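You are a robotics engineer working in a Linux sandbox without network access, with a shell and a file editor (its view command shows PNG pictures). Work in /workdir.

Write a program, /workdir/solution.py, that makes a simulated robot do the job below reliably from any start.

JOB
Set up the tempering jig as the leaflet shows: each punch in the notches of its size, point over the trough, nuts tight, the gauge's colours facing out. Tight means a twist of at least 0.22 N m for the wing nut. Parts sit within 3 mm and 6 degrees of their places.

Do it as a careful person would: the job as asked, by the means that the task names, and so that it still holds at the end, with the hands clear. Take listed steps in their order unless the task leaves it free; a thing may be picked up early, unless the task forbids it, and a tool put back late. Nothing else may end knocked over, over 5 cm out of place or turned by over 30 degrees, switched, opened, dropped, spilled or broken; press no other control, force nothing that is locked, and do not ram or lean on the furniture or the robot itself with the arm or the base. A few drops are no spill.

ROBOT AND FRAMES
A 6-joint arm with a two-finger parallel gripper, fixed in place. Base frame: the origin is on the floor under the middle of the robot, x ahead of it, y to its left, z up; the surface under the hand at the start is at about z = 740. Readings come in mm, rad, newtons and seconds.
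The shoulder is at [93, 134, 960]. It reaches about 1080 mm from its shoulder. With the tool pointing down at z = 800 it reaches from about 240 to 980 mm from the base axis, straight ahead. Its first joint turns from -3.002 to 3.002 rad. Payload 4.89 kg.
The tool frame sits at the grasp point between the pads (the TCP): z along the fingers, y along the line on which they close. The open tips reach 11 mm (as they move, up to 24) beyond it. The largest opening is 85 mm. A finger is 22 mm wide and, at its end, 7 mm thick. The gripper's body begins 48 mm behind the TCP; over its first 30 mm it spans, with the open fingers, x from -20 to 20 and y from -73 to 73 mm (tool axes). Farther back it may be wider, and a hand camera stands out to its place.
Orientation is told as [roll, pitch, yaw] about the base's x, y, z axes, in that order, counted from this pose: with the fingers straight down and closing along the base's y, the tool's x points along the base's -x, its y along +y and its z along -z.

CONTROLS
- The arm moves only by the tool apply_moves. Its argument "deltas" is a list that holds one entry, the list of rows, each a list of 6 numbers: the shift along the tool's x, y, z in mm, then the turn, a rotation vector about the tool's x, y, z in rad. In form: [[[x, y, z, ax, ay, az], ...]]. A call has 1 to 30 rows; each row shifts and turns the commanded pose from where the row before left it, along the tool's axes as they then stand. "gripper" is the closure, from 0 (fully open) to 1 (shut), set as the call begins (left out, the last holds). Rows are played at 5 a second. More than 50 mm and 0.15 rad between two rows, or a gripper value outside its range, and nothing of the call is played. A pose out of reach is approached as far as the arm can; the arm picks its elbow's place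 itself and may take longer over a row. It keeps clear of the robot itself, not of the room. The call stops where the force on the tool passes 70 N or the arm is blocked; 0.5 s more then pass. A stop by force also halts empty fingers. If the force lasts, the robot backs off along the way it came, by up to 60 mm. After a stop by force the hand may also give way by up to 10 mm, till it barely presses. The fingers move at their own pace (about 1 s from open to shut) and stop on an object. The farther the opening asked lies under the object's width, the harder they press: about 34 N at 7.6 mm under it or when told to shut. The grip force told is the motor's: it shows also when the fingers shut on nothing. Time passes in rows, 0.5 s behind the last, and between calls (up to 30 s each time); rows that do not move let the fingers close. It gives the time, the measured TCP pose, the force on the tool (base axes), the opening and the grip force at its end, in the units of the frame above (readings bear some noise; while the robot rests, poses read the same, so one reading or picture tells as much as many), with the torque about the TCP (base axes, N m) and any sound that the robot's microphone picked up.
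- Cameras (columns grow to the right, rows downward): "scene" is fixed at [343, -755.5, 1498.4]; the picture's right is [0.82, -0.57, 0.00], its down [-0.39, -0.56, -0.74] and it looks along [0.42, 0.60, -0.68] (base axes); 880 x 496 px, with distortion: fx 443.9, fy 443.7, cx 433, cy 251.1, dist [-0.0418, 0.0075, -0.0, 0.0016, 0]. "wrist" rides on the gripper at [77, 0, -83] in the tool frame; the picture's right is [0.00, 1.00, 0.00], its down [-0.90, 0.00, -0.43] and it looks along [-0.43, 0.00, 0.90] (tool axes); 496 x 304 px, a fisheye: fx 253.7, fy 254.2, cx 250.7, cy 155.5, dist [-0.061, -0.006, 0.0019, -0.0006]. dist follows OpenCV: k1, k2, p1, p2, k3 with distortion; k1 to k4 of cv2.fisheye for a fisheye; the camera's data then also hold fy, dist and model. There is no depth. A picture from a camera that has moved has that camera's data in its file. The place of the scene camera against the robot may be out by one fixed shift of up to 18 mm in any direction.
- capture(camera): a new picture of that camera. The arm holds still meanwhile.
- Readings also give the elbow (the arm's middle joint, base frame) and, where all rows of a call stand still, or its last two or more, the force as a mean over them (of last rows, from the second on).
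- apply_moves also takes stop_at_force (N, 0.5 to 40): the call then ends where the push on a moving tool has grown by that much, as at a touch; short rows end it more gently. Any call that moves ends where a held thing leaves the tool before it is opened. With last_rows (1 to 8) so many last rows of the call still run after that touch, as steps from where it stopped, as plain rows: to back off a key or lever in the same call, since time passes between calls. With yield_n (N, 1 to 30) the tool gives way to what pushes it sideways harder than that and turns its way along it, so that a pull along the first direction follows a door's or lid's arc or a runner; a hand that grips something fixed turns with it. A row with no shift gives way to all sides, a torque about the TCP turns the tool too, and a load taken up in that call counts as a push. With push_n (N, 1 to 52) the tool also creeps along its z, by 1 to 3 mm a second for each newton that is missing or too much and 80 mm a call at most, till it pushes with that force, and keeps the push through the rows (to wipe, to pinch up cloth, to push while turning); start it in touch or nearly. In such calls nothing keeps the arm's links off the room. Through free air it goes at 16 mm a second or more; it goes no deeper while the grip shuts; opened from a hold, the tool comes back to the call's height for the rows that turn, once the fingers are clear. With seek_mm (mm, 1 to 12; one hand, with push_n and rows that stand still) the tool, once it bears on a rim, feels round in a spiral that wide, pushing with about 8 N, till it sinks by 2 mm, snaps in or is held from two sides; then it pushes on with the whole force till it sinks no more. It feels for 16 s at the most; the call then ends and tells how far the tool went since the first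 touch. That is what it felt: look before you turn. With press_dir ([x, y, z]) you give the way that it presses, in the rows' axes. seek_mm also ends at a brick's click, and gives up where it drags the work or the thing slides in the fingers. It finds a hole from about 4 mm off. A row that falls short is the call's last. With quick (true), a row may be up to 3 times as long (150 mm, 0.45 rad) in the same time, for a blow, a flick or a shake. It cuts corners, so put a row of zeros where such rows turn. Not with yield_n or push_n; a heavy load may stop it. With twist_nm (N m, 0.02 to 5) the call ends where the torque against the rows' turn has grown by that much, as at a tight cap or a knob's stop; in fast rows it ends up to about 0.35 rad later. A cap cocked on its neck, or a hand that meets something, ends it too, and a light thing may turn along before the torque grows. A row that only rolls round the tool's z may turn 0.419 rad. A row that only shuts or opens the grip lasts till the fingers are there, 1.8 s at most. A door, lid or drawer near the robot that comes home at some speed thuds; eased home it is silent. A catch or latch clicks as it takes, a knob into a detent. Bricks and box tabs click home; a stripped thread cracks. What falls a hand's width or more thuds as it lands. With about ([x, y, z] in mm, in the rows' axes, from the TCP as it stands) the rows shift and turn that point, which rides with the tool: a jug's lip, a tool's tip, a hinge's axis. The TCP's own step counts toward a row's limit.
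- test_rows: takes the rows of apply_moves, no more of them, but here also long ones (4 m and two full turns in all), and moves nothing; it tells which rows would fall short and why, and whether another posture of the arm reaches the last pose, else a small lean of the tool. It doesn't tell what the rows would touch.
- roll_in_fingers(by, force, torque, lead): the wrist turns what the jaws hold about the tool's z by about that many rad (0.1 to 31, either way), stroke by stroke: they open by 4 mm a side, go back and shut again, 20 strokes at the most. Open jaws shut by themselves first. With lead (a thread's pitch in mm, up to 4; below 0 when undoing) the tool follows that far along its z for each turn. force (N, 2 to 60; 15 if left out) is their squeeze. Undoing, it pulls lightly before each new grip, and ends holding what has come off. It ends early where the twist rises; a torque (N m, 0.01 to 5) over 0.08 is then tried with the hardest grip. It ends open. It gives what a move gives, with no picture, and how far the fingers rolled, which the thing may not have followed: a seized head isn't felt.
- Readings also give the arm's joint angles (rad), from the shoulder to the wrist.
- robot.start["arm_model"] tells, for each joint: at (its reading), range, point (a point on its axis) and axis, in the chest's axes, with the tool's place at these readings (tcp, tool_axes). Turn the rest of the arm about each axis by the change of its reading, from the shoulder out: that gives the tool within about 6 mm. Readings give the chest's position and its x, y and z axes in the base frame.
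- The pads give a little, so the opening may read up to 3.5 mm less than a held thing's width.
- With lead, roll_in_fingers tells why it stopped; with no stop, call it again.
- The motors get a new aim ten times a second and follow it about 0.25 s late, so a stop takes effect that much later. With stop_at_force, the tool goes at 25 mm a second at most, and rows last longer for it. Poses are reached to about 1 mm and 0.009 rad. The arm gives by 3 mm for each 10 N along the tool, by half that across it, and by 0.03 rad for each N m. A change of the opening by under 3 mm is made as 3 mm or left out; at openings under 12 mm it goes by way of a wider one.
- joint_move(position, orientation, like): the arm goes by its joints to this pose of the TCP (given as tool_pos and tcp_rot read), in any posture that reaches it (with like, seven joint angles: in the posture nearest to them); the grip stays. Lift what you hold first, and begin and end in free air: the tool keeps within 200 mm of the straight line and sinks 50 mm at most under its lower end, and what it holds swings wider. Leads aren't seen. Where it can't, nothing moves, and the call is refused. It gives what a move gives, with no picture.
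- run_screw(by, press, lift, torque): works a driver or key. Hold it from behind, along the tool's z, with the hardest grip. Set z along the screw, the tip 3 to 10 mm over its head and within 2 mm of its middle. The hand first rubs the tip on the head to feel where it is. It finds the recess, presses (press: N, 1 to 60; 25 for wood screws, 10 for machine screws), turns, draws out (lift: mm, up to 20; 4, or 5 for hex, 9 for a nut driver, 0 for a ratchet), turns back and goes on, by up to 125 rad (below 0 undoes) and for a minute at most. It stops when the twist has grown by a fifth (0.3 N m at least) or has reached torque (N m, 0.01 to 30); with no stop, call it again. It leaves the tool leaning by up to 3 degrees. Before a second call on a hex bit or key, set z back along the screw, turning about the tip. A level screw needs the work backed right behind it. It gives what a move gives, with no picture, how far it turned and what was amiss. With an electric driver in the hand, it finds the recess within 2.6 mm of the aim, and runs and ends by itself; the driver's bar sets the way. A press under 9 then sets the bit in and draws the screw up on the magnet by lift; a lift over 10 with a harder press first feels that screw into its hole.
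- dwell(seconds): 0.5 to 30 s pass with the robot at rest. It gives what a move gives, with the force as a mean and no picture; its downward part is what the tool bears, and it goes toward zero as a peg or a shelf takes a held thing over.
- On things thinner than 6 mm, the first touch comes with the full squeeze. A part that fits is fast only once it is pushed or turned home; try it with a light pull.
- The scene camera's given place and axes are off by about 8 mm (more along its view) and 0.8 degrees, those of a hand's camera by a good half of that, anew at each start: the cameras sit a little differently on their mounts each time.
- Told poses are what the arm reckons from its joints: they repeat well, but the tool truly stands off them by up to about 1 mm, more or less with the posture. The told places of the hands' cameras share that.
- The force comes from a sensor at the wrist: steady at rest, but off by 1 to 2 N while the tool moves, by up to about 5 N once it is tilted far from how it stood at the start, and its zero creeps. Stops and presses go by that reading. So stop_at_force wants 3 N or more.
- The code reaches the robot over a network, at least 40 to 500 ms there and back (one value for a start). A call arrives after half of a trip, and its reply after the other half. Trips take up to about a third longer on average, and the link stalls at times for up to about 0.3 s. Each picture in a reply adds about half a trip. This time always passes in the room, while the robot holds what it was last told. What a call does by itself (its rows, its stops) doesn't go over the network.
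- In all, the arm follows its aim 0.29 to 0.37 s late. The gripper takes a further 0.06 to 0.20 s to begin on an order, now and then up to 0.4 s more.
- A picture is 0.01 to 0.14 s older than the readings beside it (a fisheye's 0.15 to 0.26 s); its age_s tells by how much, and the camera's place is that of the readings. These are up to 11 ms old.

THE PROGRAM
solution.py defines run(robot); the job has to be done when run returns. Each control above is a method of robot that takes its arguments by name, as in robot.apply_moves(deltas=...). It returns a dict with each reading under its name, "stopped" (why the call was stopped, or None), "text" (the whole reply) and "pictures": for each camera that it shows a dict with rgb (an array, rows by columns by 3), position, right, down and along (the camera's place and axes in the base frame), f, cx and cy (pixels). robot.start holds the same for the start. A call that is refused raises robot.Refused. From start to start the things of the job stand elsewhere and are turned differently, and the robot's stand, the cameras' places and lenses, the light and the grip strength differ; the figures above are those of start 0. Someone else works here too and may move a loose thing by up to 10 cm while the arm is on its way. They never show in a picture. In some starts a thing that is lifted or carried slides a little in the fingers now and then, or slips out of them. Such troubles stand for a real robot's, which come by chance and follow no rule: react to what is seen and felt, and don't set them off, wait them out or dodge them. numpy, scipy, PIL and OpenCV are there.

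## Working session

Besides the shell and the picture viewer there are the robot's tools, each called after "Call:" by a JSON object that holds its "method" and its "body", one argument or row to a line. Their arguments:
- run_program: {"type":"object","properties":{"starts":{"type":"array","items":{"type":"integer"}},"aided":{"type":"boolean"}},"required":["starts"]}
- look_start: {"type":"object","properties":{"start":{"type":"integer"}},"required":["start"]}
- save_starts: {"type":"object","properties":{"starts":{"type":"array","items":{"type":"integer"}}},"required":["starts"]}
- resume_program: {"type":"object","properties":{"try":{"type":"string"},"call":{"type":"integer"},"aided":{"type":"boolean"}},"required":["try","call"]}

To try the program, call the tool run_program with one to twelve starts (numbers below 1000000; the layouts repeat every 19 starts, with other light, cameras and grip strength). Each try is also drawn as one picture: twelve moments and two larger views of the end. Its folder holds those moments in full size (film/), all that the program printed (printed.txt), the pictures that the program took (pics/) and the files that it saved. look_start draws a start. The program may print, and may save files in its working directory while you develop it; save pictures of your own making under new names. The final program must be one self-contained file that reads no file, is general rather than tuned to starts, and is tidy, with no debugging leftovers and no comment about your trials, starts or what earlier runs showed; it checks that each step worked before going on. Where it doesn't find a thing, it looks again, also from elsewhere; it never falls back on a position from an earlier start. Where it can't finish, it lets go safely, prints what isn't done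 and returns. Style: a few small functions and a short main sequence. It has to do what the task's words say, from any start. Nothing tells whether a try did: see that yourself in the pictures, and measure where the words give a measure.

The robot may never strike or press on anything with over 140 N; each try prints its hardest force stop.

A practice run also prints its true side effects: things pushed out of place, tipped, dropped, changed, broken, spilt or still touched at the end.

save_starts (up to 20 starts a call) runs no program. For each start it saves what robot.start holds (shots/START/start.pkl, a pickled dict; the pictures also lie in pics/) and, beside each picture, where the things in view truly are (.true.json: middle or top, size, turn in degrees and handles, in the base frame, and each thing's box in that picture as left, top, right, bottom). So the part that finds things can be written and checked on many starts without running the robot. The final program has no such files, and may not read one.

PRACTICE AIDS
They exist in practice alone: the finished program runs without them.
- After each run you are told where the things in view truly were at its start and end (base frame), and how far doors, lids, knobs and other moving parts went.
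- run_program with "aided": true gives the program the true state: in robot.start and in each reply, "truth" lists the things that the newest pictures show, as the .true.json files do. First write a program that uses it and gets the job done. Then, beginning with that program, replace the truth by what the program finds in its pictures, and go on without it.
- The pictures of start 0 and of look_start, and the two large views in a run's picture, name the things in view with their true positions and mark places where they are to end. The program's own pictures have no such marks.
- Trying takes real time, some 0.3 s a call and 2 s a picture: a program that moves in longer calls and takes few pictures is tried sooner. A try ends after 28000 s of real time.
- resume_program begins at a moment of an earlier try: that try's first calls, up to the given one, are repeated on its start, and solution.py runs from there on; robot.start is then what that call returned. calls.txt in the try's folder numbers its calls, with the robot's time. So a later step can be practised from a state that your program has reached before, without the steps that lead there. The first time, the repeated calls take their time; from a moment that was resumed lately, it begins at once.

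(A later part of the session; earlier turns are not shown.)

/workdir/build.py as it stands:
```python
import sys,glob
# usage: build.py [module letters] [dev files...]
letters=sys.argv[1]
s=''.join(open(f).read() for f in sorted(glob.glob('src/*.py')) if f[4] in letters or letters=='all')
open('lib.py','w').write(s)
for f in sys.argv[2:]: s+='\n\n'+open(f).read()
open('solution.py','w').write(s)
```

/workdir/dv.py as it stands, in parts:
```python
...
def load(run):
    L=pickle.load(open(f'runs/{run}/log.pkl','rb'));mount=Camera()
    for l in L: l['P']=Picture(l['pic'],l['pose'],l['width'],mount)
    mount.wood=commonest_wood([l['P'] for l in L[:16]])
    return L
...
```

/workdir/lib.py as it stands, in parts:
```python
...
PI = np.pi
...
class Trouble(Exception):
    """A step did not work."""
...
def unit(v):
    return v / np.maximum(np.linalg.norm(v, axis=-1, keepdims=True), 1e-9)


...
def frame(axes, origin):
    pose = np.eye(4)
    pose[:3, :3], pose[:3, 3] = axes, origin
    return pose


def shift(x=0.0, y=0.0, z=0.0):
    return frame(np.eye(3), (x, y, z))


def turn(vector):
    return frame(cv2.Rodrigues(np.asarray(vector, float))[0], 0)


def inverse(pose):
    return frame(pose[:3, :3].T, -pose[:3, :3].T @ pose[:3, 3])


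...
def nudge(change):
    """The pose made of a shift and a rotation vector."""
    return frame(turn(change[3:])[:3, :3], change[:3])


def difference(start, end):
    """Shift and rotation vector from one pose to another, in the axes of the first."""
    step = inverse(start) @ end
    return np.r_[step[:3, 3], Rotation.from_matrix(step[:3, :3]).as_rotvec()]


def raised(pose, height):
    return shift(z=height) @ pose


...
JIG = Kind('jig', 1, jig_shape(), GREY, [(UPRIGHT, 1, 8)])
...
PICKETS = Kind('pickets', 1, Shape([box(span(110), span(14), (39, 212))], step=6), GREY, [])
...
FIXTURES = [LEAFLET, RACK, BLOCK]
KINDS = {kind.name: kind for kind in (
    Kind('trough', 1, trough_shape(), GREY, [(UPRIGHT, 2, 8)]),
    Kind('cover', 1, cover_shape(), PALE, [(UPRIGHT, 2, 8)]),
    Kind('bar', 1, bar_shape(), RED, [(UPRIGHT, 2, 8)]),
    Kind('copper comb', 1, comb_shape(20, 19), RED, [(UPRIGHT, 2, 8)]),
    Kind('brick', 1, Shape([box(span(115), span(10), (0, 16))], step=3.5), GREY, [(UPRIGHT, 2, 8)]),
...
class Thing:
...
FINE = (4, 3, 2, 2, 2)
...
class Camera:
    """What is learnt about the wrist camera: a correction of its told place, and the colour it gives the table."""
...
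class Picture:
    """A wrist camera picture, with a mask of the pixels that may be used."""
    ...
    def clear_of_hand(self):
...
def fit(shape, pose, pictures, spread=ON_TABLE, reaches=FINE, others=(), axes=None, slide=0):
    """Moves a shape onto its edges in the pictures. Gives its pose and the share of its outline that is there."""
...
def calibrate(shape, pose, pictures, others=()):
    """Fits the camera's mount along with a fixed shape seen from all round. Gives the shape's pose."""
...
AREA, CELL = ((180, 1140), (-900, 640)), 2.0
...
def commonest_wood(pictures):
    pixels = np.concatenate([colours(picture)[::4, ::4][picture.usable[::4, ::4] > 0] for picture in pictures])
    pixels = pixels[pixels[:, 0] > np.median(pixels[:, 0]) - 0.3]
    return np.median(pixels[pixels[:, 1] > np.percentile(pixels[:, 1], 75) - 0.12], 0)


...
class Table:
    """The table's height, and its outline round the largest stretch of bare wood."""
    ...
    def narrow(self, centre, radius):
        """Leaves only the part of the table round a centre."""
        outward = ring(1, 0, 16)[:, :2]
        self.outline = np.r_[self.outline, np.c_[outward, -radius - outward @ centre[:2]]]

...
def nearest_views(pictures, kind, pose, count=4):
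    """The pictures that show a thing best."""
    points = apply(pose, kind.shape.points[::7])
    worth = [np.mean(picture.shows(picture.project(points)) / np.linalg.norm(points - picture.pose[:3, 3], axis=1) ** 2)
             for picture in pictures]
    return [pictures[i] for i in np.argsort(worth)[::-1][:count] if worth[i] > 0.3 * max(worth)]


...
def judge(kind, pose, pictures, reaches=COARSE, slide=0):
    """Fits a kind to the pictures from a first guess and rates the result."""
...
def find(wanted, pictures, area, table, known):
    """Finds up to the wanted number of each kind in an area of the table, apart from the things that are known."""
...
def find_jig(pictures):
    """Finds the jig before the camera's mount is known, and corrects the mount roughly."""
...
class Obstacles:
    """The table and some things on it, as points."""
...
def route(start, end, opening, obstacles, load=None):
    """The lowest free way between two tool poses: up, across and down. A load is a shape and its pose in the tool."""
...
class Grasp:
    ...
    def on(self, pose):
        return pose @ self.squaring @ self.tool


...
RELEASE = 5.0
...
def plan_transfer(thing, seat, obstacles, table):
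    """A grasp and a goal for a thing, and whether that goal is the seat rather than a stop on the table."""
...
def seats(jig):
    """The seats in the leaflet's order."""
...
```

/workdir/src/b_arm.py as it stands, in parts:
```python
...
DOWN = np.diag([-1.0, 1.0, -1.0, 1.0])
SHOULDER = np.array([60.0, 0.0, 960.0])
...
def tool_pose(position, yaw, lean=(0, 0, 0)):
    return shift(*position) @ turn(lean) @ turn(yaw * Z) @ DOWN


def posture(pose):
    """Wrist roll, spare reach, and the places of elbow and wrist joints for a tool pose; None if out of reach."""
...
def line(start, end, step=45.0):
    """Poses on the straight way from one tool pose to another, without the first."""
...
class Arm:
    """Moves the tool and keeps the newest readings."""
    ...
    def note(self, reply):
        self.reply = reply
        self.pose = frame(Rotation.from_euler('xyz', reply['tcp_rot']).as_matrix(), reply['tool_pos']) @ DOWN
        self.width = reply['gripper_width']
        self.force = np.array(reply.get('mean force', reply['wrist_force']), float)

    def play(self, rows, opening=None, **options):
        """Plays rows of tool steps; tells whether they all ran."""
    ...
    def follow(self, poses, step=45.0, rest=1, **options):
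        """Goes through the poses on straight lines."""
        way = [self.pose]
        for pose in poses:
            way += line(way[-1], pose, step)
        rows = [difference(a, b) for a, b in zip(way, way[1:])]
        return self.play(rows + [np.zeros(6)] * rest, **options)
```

```bash
cd /workdir; cat src/g_planning.py; cat t4.py t9.py dv.py dev/exp2.py
```

```text
# ---------------------------------------------------------------- planning

def box_gaps(points, middles, halves):
    """The distance from each box to the nearest point."""
    return np.linalg.norm(np.maximum(abs(points[:, None] - middles) - halves, 0), axis=2).min(0, initial=99)


def segment_gap(points, start, end):
    share = np.clip((points - start) @ (end - start) / np.sum((end - start) ** 2), 0, 1)
    return np.linalg.norm(points - start - share[:, None] * (end - start), axis=1).min(initial=999)


class Obstacles:
    """The table and some things on it, as points."""

    def __init__(self, things, table):
        self.floor = table.height
        self.points = np.concatenate([apply(thing.pose, thing.kind.shape.cloud) for thing in things])
        self.tall = self.points[self.points[:, 2] > self.floor + 35][::3]
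        self.tree = cKDTree(self.points)

    def hand_room(self, pose, opening, run_up=0.0):
        """Clearance of the hand at a pose and over a straight run up to it; the body is given more than the fingers."""
        middles, halves = hand_boxes(round(opening))
        middles, halves = middles - run_up / 2 * Z, halves + run_up / 2 * Z
        local = apply(inverse(pose), self.points[self.tree.query_ball_point(apply(pose, -60 * Z), 180)])
        local = local[(abs(local - (22, 0, -120)) < (100, 95, 165)).all(1)]
        lowest = apply(pose, box_corners(middles, halves))[..., 2].min(1)
        return (np.minimum(box_gaps(local, middles, halves), lowest - self.floor + 1) - 4 * (np.arange(14) < 4)).min()

    def arm_room(self, pose):
        """Clearance of the forearm and wrist; below zero where the pose is out of reach."""
        arm = posture(pose)
        if arm is None:
            return -1.0
        wrist, hand, side, link = arm['wrist'], arm['hand'], arm['side'], arm['link']
        links = ((arm['elbow'], wrist - 127 * side), (wrist - 147 * side, wrist),
                 (wrist - 20 * link, hand + 10 * link), (hand - 20 * pose[:3, 2], hand + 100 * pose[:3, 2]))
        return min(min(segment_gap(self.tall, a, b), a[2] - self.floor, b[2] - self.floor) for a, b in links) - 54

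    def load_room(self, shape, pose):
        points = apply(pose, shape.cloud[::3])
        return min(self.tree.query(points, distance_upper_bound=30)[0].min(), points[:, 2].min() - self.floor)


def route(start, end, opening, obstacles, load=None):
    """The lowest free way between two tool poses: up, across and down. A load is a shape and its pose in the tool."""
    def free(poses, margin):
        return all(obstacles.arm_room(pose) > 0 and (margin is None or obstacles.hand_room(pose, opening) > margin and (
            load is None or obstacles.load_room(load[0], pose @ load[1]) > margin))
            for a, b in zip(poses, poses[1:]) for pose in [a] + line(a, b, 20))

    for margin, pull in itertools.product((14, 5), (0, 70, 150)):
        for height in np.arange(max(start[2, 3], end[2, 3]), 1130, 20):
            tops = [shift(*(pull * unit((SHOULDER - pose[:3, 3]) * (1, 1, 0)))[:2], height - pose[2, 3]) @ pose
                    for pose in (start, end)]
            lows = [raised(pose, min(height - pose[2, 3], 70 if pull else 999)) for pose in (start, end)]
            way = [lows[0], *tops, lows[1]]
            if free(way, margin) and free([start, lows[0]], None) and free([lows[1], end], None):
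                return [b for a, b in zip([start] + way, way + [end]) if not np.allclose(a, b, atol=1e-3)]
    return None


def grips(kind):
    """Where a kind can be held: the middle of the grip, the closing direction, the width, how far past the middle the
    tips may go, and a cost."""
    round_about = [np.array([np.cos(angle), np.sin(angle), 0]) for angle in np.arange(12) * PI / 12]
    along = ((0, 0), (-28, 1), (28, 1), (-60, 6), (60, 6))
    if kind.name in PUNCHES:
        size, length, _ = PUNCHES[kind.name]
        return [((54 - length / 2 + x, 0, 0), turn(roll * X)[:3, 1], size, (6, 3), 0.1 * abs(x) + 8 * abs(roll))
                for x in (0, -4, 4, -16, 16, -32, 32) for roll in (0, -0.2, 0.2)]
    return {
        'trough': [((x, 0, 12), Y, 54, (8, 5, 2), cost) for x, cost in along]
        + [((x, y, 12), Y, 3, (7,), cost + 2) for x, cost in along for y in (-25.5, 25.5)],
        'brick': [((x, 0, 10), Y, 20, (5, 2), cost) for x, cost in along],
        'steel comb': [((x, 0, 22), Y, 11, (12, 6), 2 * cost) for x, cost in along],
        'copper comb': [((1.36 * x, 0, 11), Y, 20, (8, 4), 2 * cost) for x, cost in along],
        'gauge': [((x / 2, 0, 22), Y, 12, (7, 3), cost) for x, cost in along],
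        'bar': [((0, 0, 15), Y, 10.6, (6, 3), 0)] + [((x, 0, 4), Y, 22, (2,), 8) for x in (-45, 45)],
        'cover': [((0, 0, 24), across, 19.4, (9, 5), abs(across[0])) for across in round_about]
        + [((x, 0, 7), Y, 40, (4,), 5) for x in (-30, 30)],
        'sleeve': [((0, 0, 34), across, 18, (9, 4), 0) for across in round_about],
        'collar': [((0, 0, 6), across, 23, (4, 2), 0) for across in round_about],
        'nut': [((0, 0, 18), X, 39, (8, 5, 2), 0), ((0, 0, 8), Y, 15.6, (4,), 3), ((0, 0, 9.5), Z, 19, (5, 2), 6)],
        'thermometer': [((0, 0, 5), across, 44.2, (9, 5, 2), 0) for across in round_about]
        + [((0, 0, 30), across, 5.5, (5, 2), 3) for across in round_about]
        + [(sign * 15 * across + 5 * Z, Z, 10, (3,), 3) for across in round_about for sign in (-1, 1)],
    }[kind.name]


@dataclass(eq=False)
class Grasp:
    """The tool's pose in the thing's axes, and the turn by which the closing fingers first square the thing."""
    tool: np.ndarray
    width: float
    opening: float
    cost: float
    squaring: np.ndarray

    def on(self, pose):
        return pose @ self.squaring @ self.tool


PITCHES = np.radians((0, -10, 10, -20, 20, -30, 30, -38, 38, -45, 45, -52, 52, -60, 60))
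SQUARE, ASKEW = [(0, 0)], list(itertools.product((0, -0.35, 0.35, -0.7, 0.7, -1, 1), (0, -0.25, 0.25)))


def grasps(thing, floor, slants):
    """All grasps on a thing as it lies. A slant is a yaw and a roll that the closing fingers give the thing."""
    for (middle, across, width, depths, cost), (yaw, roll) in itertools.product(grips(thing.kind), slants):
        centre, closing = apply(thing.pose, np.array(middle, float)), thing.pose[:3, :3] @ across
        slant = turn(yaw * Z) @ turn(roll * unit(np.cross(closing, Z)))
        pose, closing = shift(*centre) @ slant @ shift(*-centre) @ thing.pose, slant[:3, :3] @ closing
        if abs(closing[2]) > 0.45 or (yaw and thing.kind.shape.radius > 70):
            continue
        down, squaring = unit(closing[2] * closing - Z), inverse(thing.pose) @ pose
        opening = width / np.cos(yaw) + 22 * np.tan(abs(yaw)) + 10 * abs(roll)
        fingers = box_corners(*hand_boxes(round(width + 4)))[[4, 9]].reshape(-1, 3)
        for sign in (-1, 1):
            axes = frame(np.c_[np.cross(sign * closing, down), sign * closing, down], centre)
            for pitch in PITCHES:
                level = axes @ turn(pitch * Y) @ shift(min(7, max(-7, 20 * np.sin(pitch))), 0, -tip_length(width))
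                spare = (fingers @ level[2, :3]).min() + level[2, 3] - floor - 2
                for depth in {min(depth, spare) for depth in depths if spare > min(depths) - 2}:
                    extra = 5 * pitch ** 2 + 0.4 * (depths[0] - depth) + 6 * abs(yaw) + 20 * closing[2] ** 2
                    yield Grasp(inverse(pose) @ shift(*depth * down) @ level, width, opening, cost + extra, squaring)


def strain(pose, room):
    """The cost of a tool pose for lack of room, reach and wrist roll."""
    arm = posture(pose)
    return 12 / (room + 0.5) + 0.1 * max(0, 30 - arm['spare']) + 5 * max(0, abs(arm['roll']) - 2.2)


def picking(thing, grasp, obstacles):
    """The grasp with its opening and cost for the room round the thing; None if it is blocked."""
    pose = grasp.on(thing.pose)
    if any(obstacles.arm_room(other) < 0 for other in (pose, pose @ shift(z=-40), raised(pose, 40))):
        return None
    shut = obstacles.hand_room(pose, grasp.width)
    if shut < 0.3:
        return None
    own, choices = apply(inverse(pose) @ thing.pose, thing.kind.shape.cloud), []
    for gap in (14, 8):
        opening = min(85, grasp.opening + gap)
        middles, halves = hand_boxes(round(opening))
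        if box_gaps(own, middles - 30 * Z, halves + 30 * Z).min() > 1.2:
            choices.append((min(obstacles.hand_room(pose, opening, 60), shut, gap / 2 - 1), opening))
    room, opening = max(choices, default=(0, 0))
    if room < 0.3 or min(obstacles.hand_room(raised(pose, lift), grasp.width) for lift in (20, 45)) < 0.3:
        return None
    return replace(grasp, opening=opening, cost=grasp.cost + strain(pose, room))


def placing(pose, width, entry, obstacles):
    """The cost of coming straight down to a tool pose and letting go there; infinite if that is blocked."""
    if any(obstacles.arm_room(other) < 0 for other in (pose, raised(pose, entry + 30), pose @ shift(z=-50))):
        return np.inf
    room = obstacles.hand_room(pose, width + RELEASE, 50)
    if room > 0.8:
        room = min(room, *(obstacles.hand_room(raised(pose, lift), width) for lift in np.linspace(0, entry, 4)))
    return strain(pose, min(room, 6)) if room > 0.8 else np.inf


RELEASE = 5.0


@dataclass(eq=False)
class Seat:
    """Where a kind belongs in the jig: the poses that will do, and how far above them it is clear of the jig."""
    kind: Kind
    poses: list
    entry: float


def transfers(thing, goals, entry, obstacles, slants=SQUARE, lean=1.1):
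    """Pairs of a grasp and a goal that take a thing from where it lies to one of the goals, roughly the best first."""
    options = list(grasps(thing, obstacles.floor, slants))
    downward = -np.reshape([grasp.tool[:3, 2] for grasp in options], (-1, 3)) @ np.array(goals)[:, 2, :3].T
    leans = np.arccos(np.clip(downward, -1, 1))
    least = np.where(leans < lean, 5 * leans ** 2 + np.reshape([grasp.cost for grasp in options], (-1, 1)), np.inf)
    picks, places, ready = {}, {}, []
    for index in np.argsort(least, None)[:np.isfinite(least).sum()]:
        i, j = np.unravel_index(index, least.shape)
        while ready and min(ready)[0] < least[i, j] + 8:
            _, k, m = ready.pop(ready.index(min(ready)))
            yield picks[k], goals[m]
        if i not in picks:
            picks[i] = picking(thing, options[i], obstacles)
        if picks[i]:
            pose = goals[j] @ picks[i].tool
            key = tuple(np.round(pose[:3] * (20, 20, 20, 1)).ravel())
            if key not in places:
                places[key] = placing(pose, picks[i].width, entry, obstacles)
            if np.isfinite(places[key]):
                ready.append((picks[i].cost + places[key] + 5 * leans[i, j] ** 2, i, j))
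    yield from ((picks[k], goals[m]) for _, k, m in sorted(ready))


def open_spots(thing, obstacles, table):
    """Places on the table with free room round them, within easy reach and near the thing."""
    spots = grid(AREA, 20.0).reshape(-1, 2)
    spots = spots[table.bears(spots, thing.kind.shape.radius + 25)
                  & (abs(np.linalg.norm(spots - SHOULDER[:2], axis=1) - 570) < 200)]
    room = cKDTree(obstacles.points[::3, :2]).query(spots)[0] - thing.kind.shape.radius
    worth, chosen = np.minimum(room, 90) - 0.04 * np.linalg.norm(spots - thing.middle[:2], axis=1), []
    for spot in spots[room > 8][np.argsort(-worth[room > 8])]:
        if len(chosen) < 3 and all(np.linalg.norm(spot - other) > 100 for other in chosen):
            chosen.append(spot)
    return chosen


def stopovers(thing, obstacles, table, rests, slants):
    """Pairs of a grasp and a free place on the table, for each of the rests in turn."""
    for rest, spot in itertools.product(rests, open_spots(thing, obstacles, table)):
        goals, tried = [thing.kind.resting(rest, *spot, yaw, table.height) for yaw in np.arange(12) * PI / 6], set()
        for grasp, goal in itertools.islice(transfers(thing, goals, 20, obstacles, slants), 12):
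            if id(goal) not in tried:
                tried.add(id(goal))
                yield grasp, goal


def rests_like(kind, pose):
    """The kind's rests, those nearest to the pose first."""
    return sorted(range(len(kind.rests)), key=lambda rest: -kind.resting(rest, 0, 0, 0, 0)[2, :3] @ pose[2, :3])


def first_step(thing, seat, obstacles, table, stops):
    """A grasp and goal from which the seat is reached with that many stops on the table; None if there is none."""
    if stops == 0:
        return next(transfers(thing, seat.poses, seat.entry, obstacles, lean=0.02 if thing.kind is NUT else 0.8), None)
    for grasp, goal in stopovers(thing, obstacles, table, rests_like(thing.kind, seat.poses[0]), SQUARE):
        if first_step(Thing(thing.kind, goal), seat, obstacles, table, stops - 1):
            return grasp, goal
    return None


def step_aside(thing, obstacles, table):
    """Any grasp and goal that bring a thing into the open as it lies."""
    rests = rests_like(thing.kind, thing.pose)[:1]
    return next(itertools.chain(*(stopovers(thing, obstacles, table, rests, slants) for slants in (SQUARE, ASKEW))), None)


def plan_transfer(thing, seat, obstacles, table):
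    """A grasp and a goal for a thing, and whether that goal is the seat rather than a stop on the table."""
    for stops in range(2):
        plan = first_step(thing, seat, obstacles, table, stops)
        if plan:
            return *plan, stops == 0
    plan = step_aside(thing, obstacles, table)
    return plan and (*plan, False)


def seats(jig):
    """The seats in the leaflet's order."""
    def seat(name, x, y, z, entry, yaws=(PI / 2, -PI / 2), tips=(UPRIGHT,)):
        return Seat(KINDS[name], [jig @ shift(x, y, z) @ turn(yaw * Z) @ turn(tip) for yaw in yaws for tip in tips], entry)

    any_way, rolls = np.arange(24) * PI / 12, [roll * X for roll in (0, -0.2, 0.2)]
    punches = [seat(name, WALL_X - 1.2 - length / 2, side * place, PUNCH_TOP - size / 2, size - 2, (PI,), rolls)
               for name, (size, length, place) in PUNCHES.items() for side in (-1, 1)]
    return [seat('trough', TROUGH_X, 0, PLATE, 5.3), seat('brick', COPPER_X, 0, PLATE, 24.1),
            seat('steel comb', STEEL_X, 0, PLATE, 16), seat('copper comb', COPPER_X, 0, PLATE + 16, 8.1), *punches,
            *(seat('sleeve', STUD_X, side * STUD_Y, PLATE, STUD_TOP - PLATE, any_way) for side in (-1, 1)),
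            seat('bar', STUD_X, 0, BAR_LEVEL, STUD_TOP - BAR_LEVEL),
            *(seat('collar', STUD_X, side * STUD_Y, BAR_LEVEL + 7, STUD_TOP - BAR_LEVEL - 7, any_way) for side in (-1, 1)),
            *(seat('nut', STUD_X, side * STUD_Y, BAR_LEVEL + 16, STUD_TOP - BAR_LEVEL - 16, any_way) for side in (-1, 1)),
            seat('cover', PIN_X, 0, POST_TOP, PIN_TOP - POST_TOP), seat('gauge', GAUGE_X, 0, PLATE, 9.4),
            seat('thermometer', PIN_X, 0, POST_TOP + 50, 39, any_way, (PI * X,))]
from dv import *
import sys
def runname(s): return f'008_start{s}' if s<10 else f'009_start{s}'
def topview(pics,area,things,z=748,cl=None,outline=None):
    G=grid(area,1.25);pts=np.dstack([G,np.full(G.shape[:2],z)]);tot=0;W=1e-12
    for p in pics:
        px=p.project(pts);w=p.shows(px)*(300/np.linalg.norm(pts-p.pose[:3,3],axis=2))**30;tot=tot+p.sample(p.rgb.astype(np.float32),px)*w[...,None];W=W+w
    im=np.clip(255*(tot/W[...,None]/255)**.7,0,255).astype(np.uint8)
    if outline is not None: im[~outline.bears(G)]//=2
    im=np.ascontiguousarray(im[::-1,::-1,::-1]);h,w=im.shape[:2]
    f=lambda P:np.c_[w-1-(P[:,1]-area[1][0])/1.25,h-1-(P[:,0]-area[0][0])/1.25]
    if cl is not None:
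        col=cv2.applyColorMap(np.clip(cl[:,2]-740,0,255).astype(np.uint8)[:,None],cv2.COLORMAP_JET)[:,0]
        for p,c in zip(f(cl).astype(int),col): cv2.circle(im,(int(p[0]),int(p[1])),1,tuple(int(v) for v in c),-1)
    for t in things:
        for s in t.kind.shape.solids: cv2.polylines(im,[cv2.convexHull(np.round(f(apply(t.pose,s.reshape(-1,3)))).astype(np.int32))],True,(0,255,0),1)
        cv2.putText(im,f'{t.kind.name[:5]} {t.merit:.2f}',tuple(int(v) for v in f(t.middle[None])[0]+(8,-8)),0,.5,(255,255,0),1)
    return im
def work(s):
    cv2.setNumThreads(1)
    L=load(runname(s));t=time.time();S=[l['P'] for l in L if l['tag']=='survey']
    jig=find_jig(S)
    jig.pose=calibrate(*jig.model,[l['P'] for l in L if l['tag']=='jig']+nearest_views(S,JIG,jig.pose))
    for l in L:l['P'].usable=l['P'].clear_of_hand();l['P'].cache={}
    t1=time.time()-t;tab=jig.pose[2,3];out=Table(S,tab);out.narrow(jig.middle,660)
    F=find({k:k.count for k in [*FIXTURES,*KINDS.values()]},S,AREA,out,[jig])
    print(s,len(F),round(t1),round(time.time()-t),sorted((round(float(f.merit),2),f.kind.name) for f in F)[:3],[k.name for k in [*FIXTURES,*KINDS.values()] if sum(f.kind is k for f in F)<k.count],check(s,[jig]+F),flush=True)
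    pickle.dump(dict(things=[(x.kind.name,x.pose,x.merit) for x in [jig]+F],mount=L[0]['P'].camera.mount,outline=out),open(f'tmp/found{s}.pkl','wb'))
    cv2.imwrite(f'tmp/top{s}.png',topview(S,AREA,[jig]+F,outline=out))
if __name__=='__main__':
    from multiprocessing import Pool
    Pool(2).map(work,list(eval(sys.argv[1])),1)
from dv import *
import sys
def desc(T):
    l,y=lean_and_yaw(T);return f'{np.degrees(np.linalg.norm(l)):.0f}'
def work(s):
    cv2.setNumThreads(1)
    d=pickle.load(open(f'tmp/found{s}.pkl','rb'));K={k.name:k for k in [JIG,PICKETS,*FIXTURES,*KINDS.values()]}
    F=[Thing(K[n],p,m) for n,p,m in d['things']];T=d['outline'];out=[];t0=time.time();here=tool_pose((600,0,1000),0)
    for seat in seats(F[0].pose):
        c=[f for f in F if f.kind is seat.kind and not f.placed]
        if not c: out.append(seat.kind.name+':MISSING');continue
        th=min(c,key=lambda f:np.linalg.norm(f.middle-SHOULDER));O=Obstacles([f for f in F if f is not th],T);txt=seat.kind.name[:4]+':'
        for k in range(4):
            t=time.time();p=plan_transfer(th,seat,O,T)
            if p is None: txt+=f'NOPLAN{th.middle[:2].round()}';break
            g,goal,fin=p;a=g.on(th.pose);b=goal@g.tool
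            r1=route(here,a@shift(z=-60),g.opening,Obstacles(F,T));r2=route(a,raised(b,seat.entry+15 if fin else 20),g.width,O,(th.kind.shape,inverse(g.tool)))
            here=b@shift(z=-50)
            txt+=f"{desc(a)}/{desc(b)}"+('' if r1 else '!R1')+('' if r2 else '!R2')+(f'w{g.width:.0f}' if th.kind.name in('trough','thermometer','nut') else '')+('s' if not np.allclose(g.squaring,np.eye(4)) else '')+(f'({time.time()-t:.0f}s)' if time.time()-t>8 else '')+('' if fin else '>');th.pose=goal
            if fin:break
        th.pose=th.pose if p and fin else seat.poses[0];th.placed=True
        if not txt.endswith(':0/0'): out.append(txt)
    print(s,round(time.time()-t0),' '.join(out),flush=True)
if __name__=='__main__':
    from multiprocessing import Pool
    Pool(2).map(work,list(eval(sys.argv[1])),1)
import pickle,time,glob
from lib import *
from montage import montage
np.set_printoptions(suppress=True,linewidth=170,precision=2)
def load(run):
    L=pickle.load(open(f'runs/{run}/log.pkl','rb'));mount=Camera()
    for l in L: l['P']=Picture(l['pic'],l['pose'],l['width'],mount)
    mount.wood=commonest_wood([l['P'] for l in L[:16]])
    return L
def overlay(P,O,k=3,crop=None,g=1.4,mask=False,others=()):
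    im=cv2.resize(cv2.cvtColor(P.rgb,cv2.COLOR_RGB2BGR),None,fx=k,fy=k,interpolation=cv2.INTER_CUBIC)
    im=np.clip(255*(im/255.)**(1/g),0,255).astype(np.uint8)
    if mask:
        m=cv2.resize(P.usable,None,fx=k,fy=k,interpolation=cv2.INTER_NEAREST);im[m==0,2]=np.minimum(255,im[m==0,2].astype(int)+60)
    for S,T in O:
        i,_=visible_edges(P,S,T,[o for o in list(O)+list(others) if o[1] is not T]);uv=P.project(apply(T,S.points[i]))
        for p in uv: cv2.circle(im,tuple(int(v) for v in np.round(((p+.5)*k-.5)*16)),11,(0,255,0),-1,cv2.LINE_AA,4)
    if crop is not None:
        ctr=P.project(np.array(crop[0],float));M=np.float32([[1,0,crop[1]/2-ctr[0]*k],[0,1,crop[2]/2-ctr[1]*k]])
        im=cv2.warpAffine(im,M,(crop[1],crop[2]))
    return im
def runname(s): return f'008_start{s}' if s<10 else f'009_start{s}'
def loadfound(s):
    L=load(runname(s));d=pickle.load(open(f'tmp/found{s}.pkl','rb'));L[0]['P'].camera.mount[:]=d['mount']
    for l in L:l['P'].usable=l['P'].clear_of_hand()
    K={k.name:k for k in [JIG,PICKETS,*FIXTURES,*KINDS.values()]}
    return [l['P'] for l in L if l['tag']=='survey'],[Thing(K[n],p,m) for n,p,m in d['things']],d['outline']
import json
NAMES={'firebrick strip':'brick','quench trough':'trough','clamp bar':'bar','spacer sleeve':'sleeve','brass collar':'collar','heat cover':'cover','tempering jig base':'jig'}
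def truths(s):
    out={}
    for f in glob.glob(f'shots/{s}/pics/*.true.json'):
        t=json.load(open(f))
        for x in (t if isinstance(t,list) else t['things']): out[(NAMES.get(x['name'],x['name'].replace('hardened ','')),*x['centre'][:2])]=x
    return out
def check(s,F):
    bad=[]
    for (n,x,y),t in truths(s).items():
        d=min([np.hypot(*(f.middle[:2]-(x,y))) for f in F if f.kind.name==n] or [999])
        if d>3.5: bad.append((n,x,y,round(d)))
    return bad
import pickle,time
np.set_printoptions(suppress=True,linewidth=170,precision=2)
LOG=[]
AREA=((200,1130),(-900,620))
MOUNT=np.zeros(6)
def snap(arm,tag):
    o=arm.robot.capture(camera='wrist')
    LOG.append(dict(tag=tag,pic=o['pictures']['wrist'],pose=arm.pose,width=arm.width))
    return Picture(o['pictures']['wrist'],arm.pose,arm.width,MOUNT)
CAM=np.array([77,0,-83.]);LOOK=unit(np.array([-0.43,0,0.903]))
def view(target,yaw,dist,pitch=0):
    T=turn(yaw*Z)@turn(pitch*Y)@DOWN
    T[:3,3]=np.array(target,float)-T[:3,:3]@(LOOK*dist+CAM)
    return T
def survey_poses():
    out=[tool_pose((410,y,1015),0,0.15*Y) for y in (330,70,-190,-450,-700)]
    out+=[tool_pose((620,y,1015),0,0.1*Y) for y in (-620,-400,-150,100,350)]
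    out+=[tool_pose(SHOULDER+(810*np.cos(a),810*np.sin(a),55),a) for a in (.55,.25,-.05,-.35,-.58,-.8)]
    return out
def run(robot):
    arm=Arm(robot);S=[]
    for T in survey_poses():
        if posture(T) is None: print('unreach',T[:3,3]);continue
        arm.follow([T],rest=2);S.append(snap(arm,'survey'))
    jig=find_jig(S,AREA);J=jig.pose[:3,3];print(J,jig.merit)
    arm.follow([tool_pose([J[0],J[1],1015],0)])
    for dx,dy,yaw,dist,pitch in ((0,0,0,250,0),(20,90,0.3,200,0),(0,80,1.57,200,0),(0,-80,2.4,210,0),(0,-80,-1.57,200,0),(20,-90,-0.3,200,0),(0,0,0,200,-0.5),(0,0,0,200,0.5)):
        T=view(J+[dx,dy,20],yaw,dist,pitch);T[2,3]=max(T[2,3],865)
        if posture(T) is None: print('unreach',T[:3,3]);continue
        arm.follow([T],rest=2);snap(arm,'jig')
    pickle.dump(LOG,open('log.pkl','wb'))
```

View /workdir/start0/pics/000_scene.png

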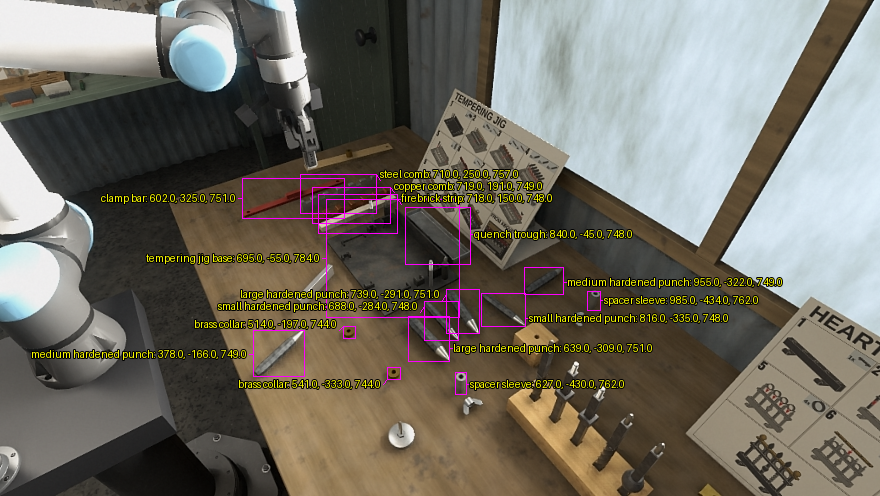

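View /workdir/tmp/top0.png

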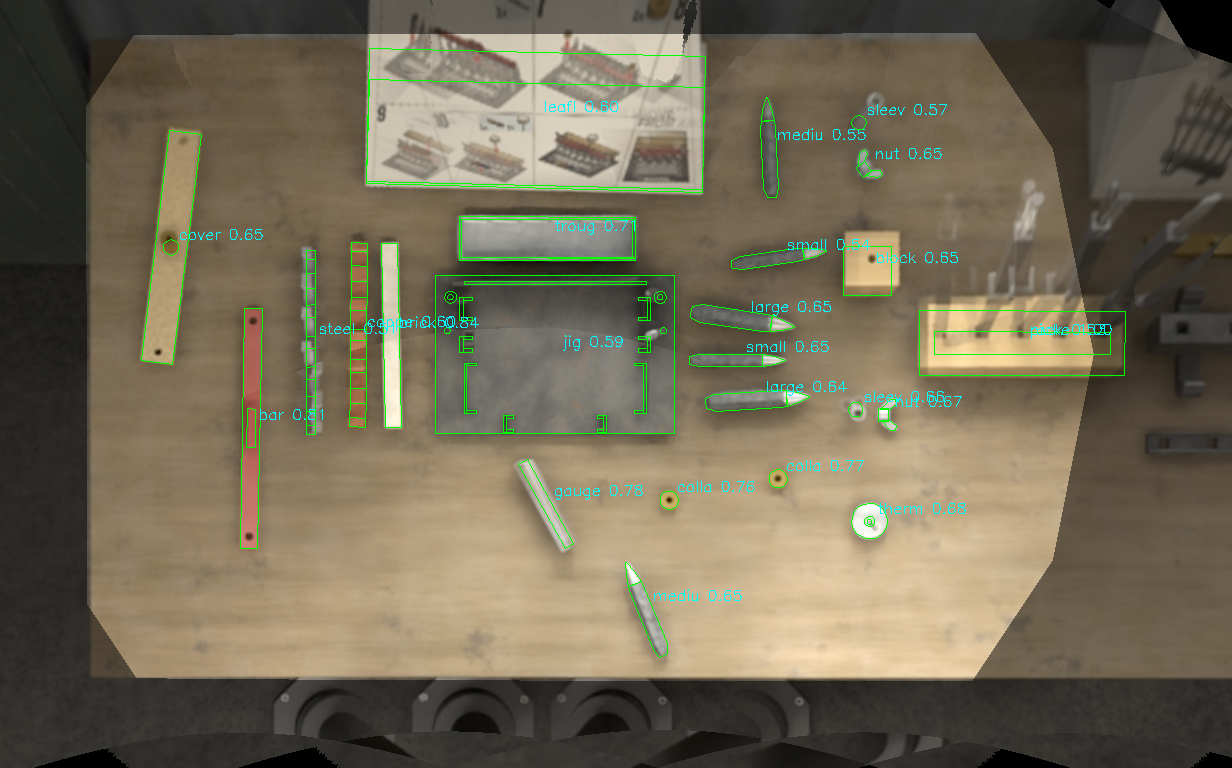

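```bash
cd /workdir; ls tmp | head -100; ls runs runs/008_start0 dev; cat montage.py; tail -5 runs/008_start0/calls.txt
```

```text
a.png
b.png
c.png
f0.png
f1.png
f2.png
f2.py
f3.png
f3.py
f4.png
f4.py
f5.png
found0.pkl
found1.pkl
found10.pkl
found11.pkl
found12.pkl
found13.pkl
found14.pkl
found15.pkl
found16.pkl
found17.pkl
found18.pkl
found2.pkl
found3.pkl
found4.pkl
found5.pkl
found6.pkl
found7.pkl
found8.pkl
found9.pkl
jigx.npy
jigx2.npy
m1.png
m2.png
m3.png
px.npy
res.pkl
res2.pkl
top0.png
top1.png
top10.png
top11.png
top12.png
top13.png
top14.png
top15.png
top16.png
top17.png
top18.png
top2.png
top3.png
top4.png
top5.png
top6.png
top7.png
top8.png
top9.png
dev:
exp1.py
exp2.py

runs:
002_start1
003_start0
004_start0
005_start0
006_start0
007_start0
007_start1
007_start2
007_start3
007_start4
007_start5
008_start0
008_start1
008_start2
008_start3
008_start4
008_start5
008_start6
008_start7
008_start8
008_start9
009_start10
009_start11
009_start12
009_start13
009_start14
009_start15
009_start16
009_start17
009_start18

runs/008_start0:
calls.txt
film
film.png
log.pkl
pics
printed.txt
solution.py
import sys,cv2,numpy as np
def montage(files,out,cols=2,scale=1.0,labels=None):
    ims=[cv2.imread(f) if isinstance(f,str) else f for f in files]
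    ims=[cv2.resize(i,None,fx=scale,fy=scale,interpolation=cv2.INTER_CUBIC if scale>1 else cv2.INTER_AREA) for i in ims]
    h=max(i.shape[0] for i in ims);w=max(i.shape[1] for i in ims)
    rows=(len(ims)+cols-1)//cols
    M=np.zeros((rows*h,cols*w,3),np.uint8)
    for k,i in enumerate(ims):
        r,c=divmod(k,cols);M[r*h:r*h+i.shape[0],c*w:c*w+i.shape[1]]=i
        l=labels[k] if labels else (files[k][-28:] if isinstance(files[k],str) else str(k))
        cv2.putText(M,str(l),(c*w+4,r*h+14),0,0.45,(0,255,255),1)
    cv2.imwrite(out,M)
if __name__=='__main__':
    montage(sys.argv[4:],sys.argv[1],int(sys.argv[2]),float(sys.argv[3]))
46 82.8 s capture
47 85.7 s apply_moves
48 86.1 s capture
49 89.2 s apply_moves
50 89.7 s capture
```

```bash
cd /workdir; cat > src/h_bench.py <<'EOF'


# ---------------------------------------------------------------- looking

CAMERA_PLACE, CAMERA_SIGHT = np.array([77.0, 0, -83]), unit(np.array([-0.43, 0, 0.903]))
SURVEY = ([tool_pose((410, y, 1015), 0, 0.15 * Y) for y in (330, 70, -190, -450, -700)]
          + [tool_pose((620, y, 1015), 0, 0.1 * Y) for y in (-620, -400, -150, 100, 350)]
          + [tool_pose(SHOULDER + (810 * np.cos(pan), 810 * np.sin(pan), 55), pan)
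             for pan in (0.55, 0.25, -0.05, -0.35, -0.58, -0.8)])
JIG_VIEWS = ((0, 0, 0, 250, 0), (20, 90, 0.3, 200, 0), (0, 80, PI / 2, 200, 0), (0, -80, -PI / 2, 200, 0),
             (20, -90, -0.3, 200, 0), (0, 0, 0, 200, -0.5), (0, 0, 0, 200, 0.5))


def viewpoint(target, yaw, distance, pitch=0.0):
    """The tool pose at which the wrist camera looks at a point."""
    axes = (turn(yaw * Z) @ turn(pitch * Y) @ DOWN)[:3, :3]
    return frame(axes, target - axes @ (distance * CAMERA_SIGHT + CAMERA_PLACE))


class Bench:
    """The arm and what is known of the table and the things on it."""

    def __init__(self, robot):
        self.arm, self.camera = Arm(robot), Camera()
        self.jig, self.table, self.things = None, None, []

    def obstacles(self, without=None):
        return Obstacles([thing for thing in self.things if thing is not without], self.table)

    def snap(self):
        self.arm.note(self.arm.robot.capture(camera='wrist'))
        return Picture(self.arm.reply['pictures']['wrist'], self.arm.pose, self.arm.width, self.camera)

    def tour(self, poses):
        """Pictures from those poses that can be reached on straight lines."""
        return [self.snap() for pose in poses if posture(pose) and self.arm.follow([pose], rest=2)]

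    def travel(self, pose, opening, load=None):
        """Takes the hand to a pose round the things on the table, with the load (a thing and its pose in the tool)."""
        way = route(self.arm.pose, pose, opening, self.obstacles(load and load[0]), load and (load[0].kind.shape, load[1]))
        if way is None:
            raise Trouble('no free way was found')
        if not self.arm.follow(way, rest=2, **({} if load else {'opening': opening})):
            raise Trouble(f'the move was stopped: {self.arm.reply["stopped"]}')

    def take_stock(self):
        """Finds the jig, calibrates the camera on it, and finds everything else."""
        survey = self.tour(SURVEY)
        self.camera.wood = commonest_wood(survey)
        self.jig = find_jig(survey)
        centre = self.jig.pose[:3, 3]
        self.arm.follow([tool_pose((*centre[:2], 1015), 0)])
        views = [viewpoint(centre + (x, y, 20), *view) for x, y, *view in JIG_VIEWS]
        close = self.tour(raised(pose, max(0, centre[2] + 125 - pose[2, 3])) for pose in views)
        self.jig.pose = calibrate(*self.jig.model, close + nearest_views(survey, JIG, self.jig.pose))
        for picture in survey + close:
            picture.usable, picture.cache = picture.clear_of_hand(), {}
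        self.table = Table(survey, self.jig.pose[2, 3])
        self.table.narrow(self.jig.middle, 660)
        wanted = {kind: kind.count for kind in [*FIXTURES, *KINDS.values()]}
        self.things = [self.jig] + find(wanted, survey, AREA, self.table, [self.jig])
EOF
python - <<'EOF'
import re
p='/workdir/src/b_arm.py'
s=open(p).read()
s=s.replace('''        way = [self.pose]
        for pose in poses:
            way += line(way[-1], pose, step)
        rows = [difference(a, b) for a, b in zip(way, way[1:])]
        return self.play(rows + [np.zeros(6)] * rest, **options)''','''        way = [self.pose]
        for pose in poses:
            way += line(way[-1], pose, step) + [pose]
        rows = [difference(a, b) for a, b in zip(way, way[1:-1])]
        return self.play(rows + [np.zeros(6)] * rest, **options)''')
open(p,'w').write(s)
EOF
cat > dev/harness.py <<'EOF'
import pickle,time,os
np.set_printoptions(suppress=True,linewidth=170,precision=2)
class Spy:
    """dev only: logs every call"""
    def __init__(s,robot,n=0):
        s.r=robot;s.start=robot.start;s.Refused=robot.Refused;s.n=n;s.f=open('log.txt','w');s.t0=time.time();s.pics=[]
    def __getattr__(s,name):
        fn=getattr(s.r,name)
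        def call(**kw):
            o=fn(**kw);s.n+=1
            k={a:b for a,b in kw.items() if a not in('deltas','camera')}
            if 'deltas' in kw:
                d=np.array(kw['deltas'][0]);k['rows']=len(d);k['sum']=d.sum(0).round(2).tolist()
            if name=='capture':
                s.pics.append(dict(n=s.n,pic=o['pictures'][kw['camera']],pos=o['tool_pos'],rot=o['tcp_rot'],width=o['gripper_width']))
                s.log(f"#{s.n} capture {len(s.pics)-1}")
            elif 'tool_pos' in o:
                extra={a:o[a] for a in o if a not in ('time_s','tool_pos','tcp_rot','wrist_force','torque','gripper_width','grasp_force','joint angles','elbow','chest position','chest axes','text','pictures','truth','stopped')}
                s.log(f"#{s.n} t{o['time_s']:.0f} {name[:5]} {k} -> p{o['tool_pos']} r{o['tcp_rot']} F{o['wrist_force']} M{o['torque']} w{o['gripper_width']} g{o['grasp_force']} {o['stopped'] or ''} {extra or ''}")
            s.last=o
            return o
        return call
    def log(s,*a): print(f'[{time.time()-s.t0:.0f}]',*a,file=s.f,flush=True)
def allkinds(): return {k.name:k for k in [JIG,PICKETS,*FIXTURES,*KINDS.values()]}
def save_state(b,name):
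    pickle.dump(dict(n=b.arm.robot.n,things=[(t.kind.name,t.pose,t.merit,t.placed) for t in b.things],mount=b.camera.mount,wood=b.camera.wood,height=b.table.height,outline=b.table.outline),open(name+'.pkl','wb'))
    b.arm.robot.log('STATE',name,'call',b.arm.robot.n)
def load_state(b,path):
    d=pickle.load(open(path,'rb'));K=allkinds()
    b.things=[Thing(K[n],p,m,pl) for n,p,m,pl in d['things']];b.jig=b.things[0];b.camera.mount=d['mount'];b.camera.wood=d['wood']
    b.table=Table.__new__(Table);b.table.height=d['height'];b.table.outline=d['outline'];b.arm.robot.n=d['n']
EOF
cat > dev/exp3.py <<'EOF'
def others_of(b,thing): return [t.model for t in b.things if t is not thing and np.linalg.norm(t.middle-thing.middle)<t.kind.shape.radius+thing.kind.shape.radius+80]
def pick(b,thing,grasp):
    L=b.arm.robot.log;arm=b.arm
    b.travel(grasp.on(thing.pose)@shift(z=-60),grasp.opening)
    P=b.snap();new=judge(thing.kind,thing.pose,[P]);L('relook',difference(thing.pose,new.pose)*(1,1,1,1e3,1e3,1e3),new.merit);thing.pose=new.pose
    T=grasp.on(thing.pose)
    arm.follow([T@shift(z=-40)],rest=0)
    arm.follow([T],step=5,stop_at_force=6)
    L('at grasp',difference(T,arm.pose)*(1,1,1,1e3,1e3,1e3))
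    arm.play([np.zeros(6)]*3,opening=0)
    P=b.snap()
    held=inverse(arm.pose)@thing.pose
    nom=inverse(grasp.tool);e=difference(np.eye(4),held@inverse(nom));held=nudge(e*(1,0,1,0,1,0))@nom
    return held
def measure(b,thing,held):
    L=b.arm.robot.log;arm=b.arm
    P=b.snap()
    pose,sup=fit(thing.kind.shape,arm.pose@held,[P],(2,.3,1,.005,.02,.005),FINE,(),arm.pose[:3,:3])
    L('held change',difference(np.eye(4),inverse(arm.pose)@pose@inverse(held))*(1,1,1,1e3,1e3,1e3),sup)
    jp,js=fit(JIG.shape,b.jig.pose,[P],(1,1,.01,1e-4,1e-4,.005),FINE,[(thing.kind.shape,pose)]+[t.model for t in b.things if t.placed])
    L('jig change',difference(b.jig.pose,jp)*(1,1,1,1e3,1e3,1e3),js)
    return inverse(arm.pose)@pose,jp
def place(b,thing,held,goal,entry,grasp):
    L=b.arm.robot.log;arm=b.arm
    T=goal@inverse(held)
    arm.follow([raised(arm.pose,12)],step=6,rest=0)
    b.travel(raised(T,entry+12),grasp.width,(thing,held))
    h2,jp=measure(b,thing,held)
    arm.follow([raised(T,entry+3)],step=5)
    L('hover err',difference(goal,arm.pose@held)*(1,1,1,1e3,1e3,1e3))
    arm.follow([raised(T,-3)],step=2,stop_at_force=4)
    e=difference(goal,arm.pose@held);L('touch err',e*(1,1,1,1e3,1e3,1e3))
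    if e[2]>2.5:
        b.snap()
        arm.play([np.zeros(6)]*3,push_n=10,seek_mm=3,press_dir=(-arm.pose[2,:3]).tolist());L(arm.reply['text'][-400:])
        L('seek err',difference(goal,arm.pose@held)*(1,1,1,1e3,1e3,1e3))
    b.snap()
    arm.play([np.zeros(6)]*3,opening=grasp.width+RELEASE)
    arm.follow([arm.pose@shift(z=-55)],step=15,rest=2)
    P=b.snap();thing.pose=goal
    pose,sup=fit(thing.kind.shape,goal,[P],(2,2,2,.02,.02,.02),FINE,others_of(b,thing));L('after',difference(goal,pose)*(1,1,1,1e3,1e3,1e3),sup)
def run(robot):
    robot=Spy(robot);b=Bench(robot);L=robot.log
    try:
        b.take_stock();save_state(b,'s0');L([(t.kind.name,round(t.merit,2)) for t in b.things],b.jig.pose[:3,3])
        for i,seat in enumerate(seats(b.jig.pose)[:15]):
            thing=min([t for t in b.things if t.kind is seat.kind and not t.placed],key=lambda t:np.linalg.norm(t.middle-SHOULDER))
            for k in range(3):
                grasp,goal,fin=plan_transfer(thing,seat,b.obstacles(thing),b.table);L('==',thing.kind.name,fin,grasp.width,grasp.opening,grasp.tool[:3,3])
                held=pick(b,thing,grasp);place(b,thing,held,goal,seat.entry if fin else 5,grasp)
                if fin:break
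            thing.placed=True;save_state(b,f's{i+1}')
    finally: pickle.dump(robot.pics,open('pics.pkl','wb'))
EOF
python build.py all dev/harness.py dev/exp3.py; python -c "import solution"
```

```text
(no output)
```

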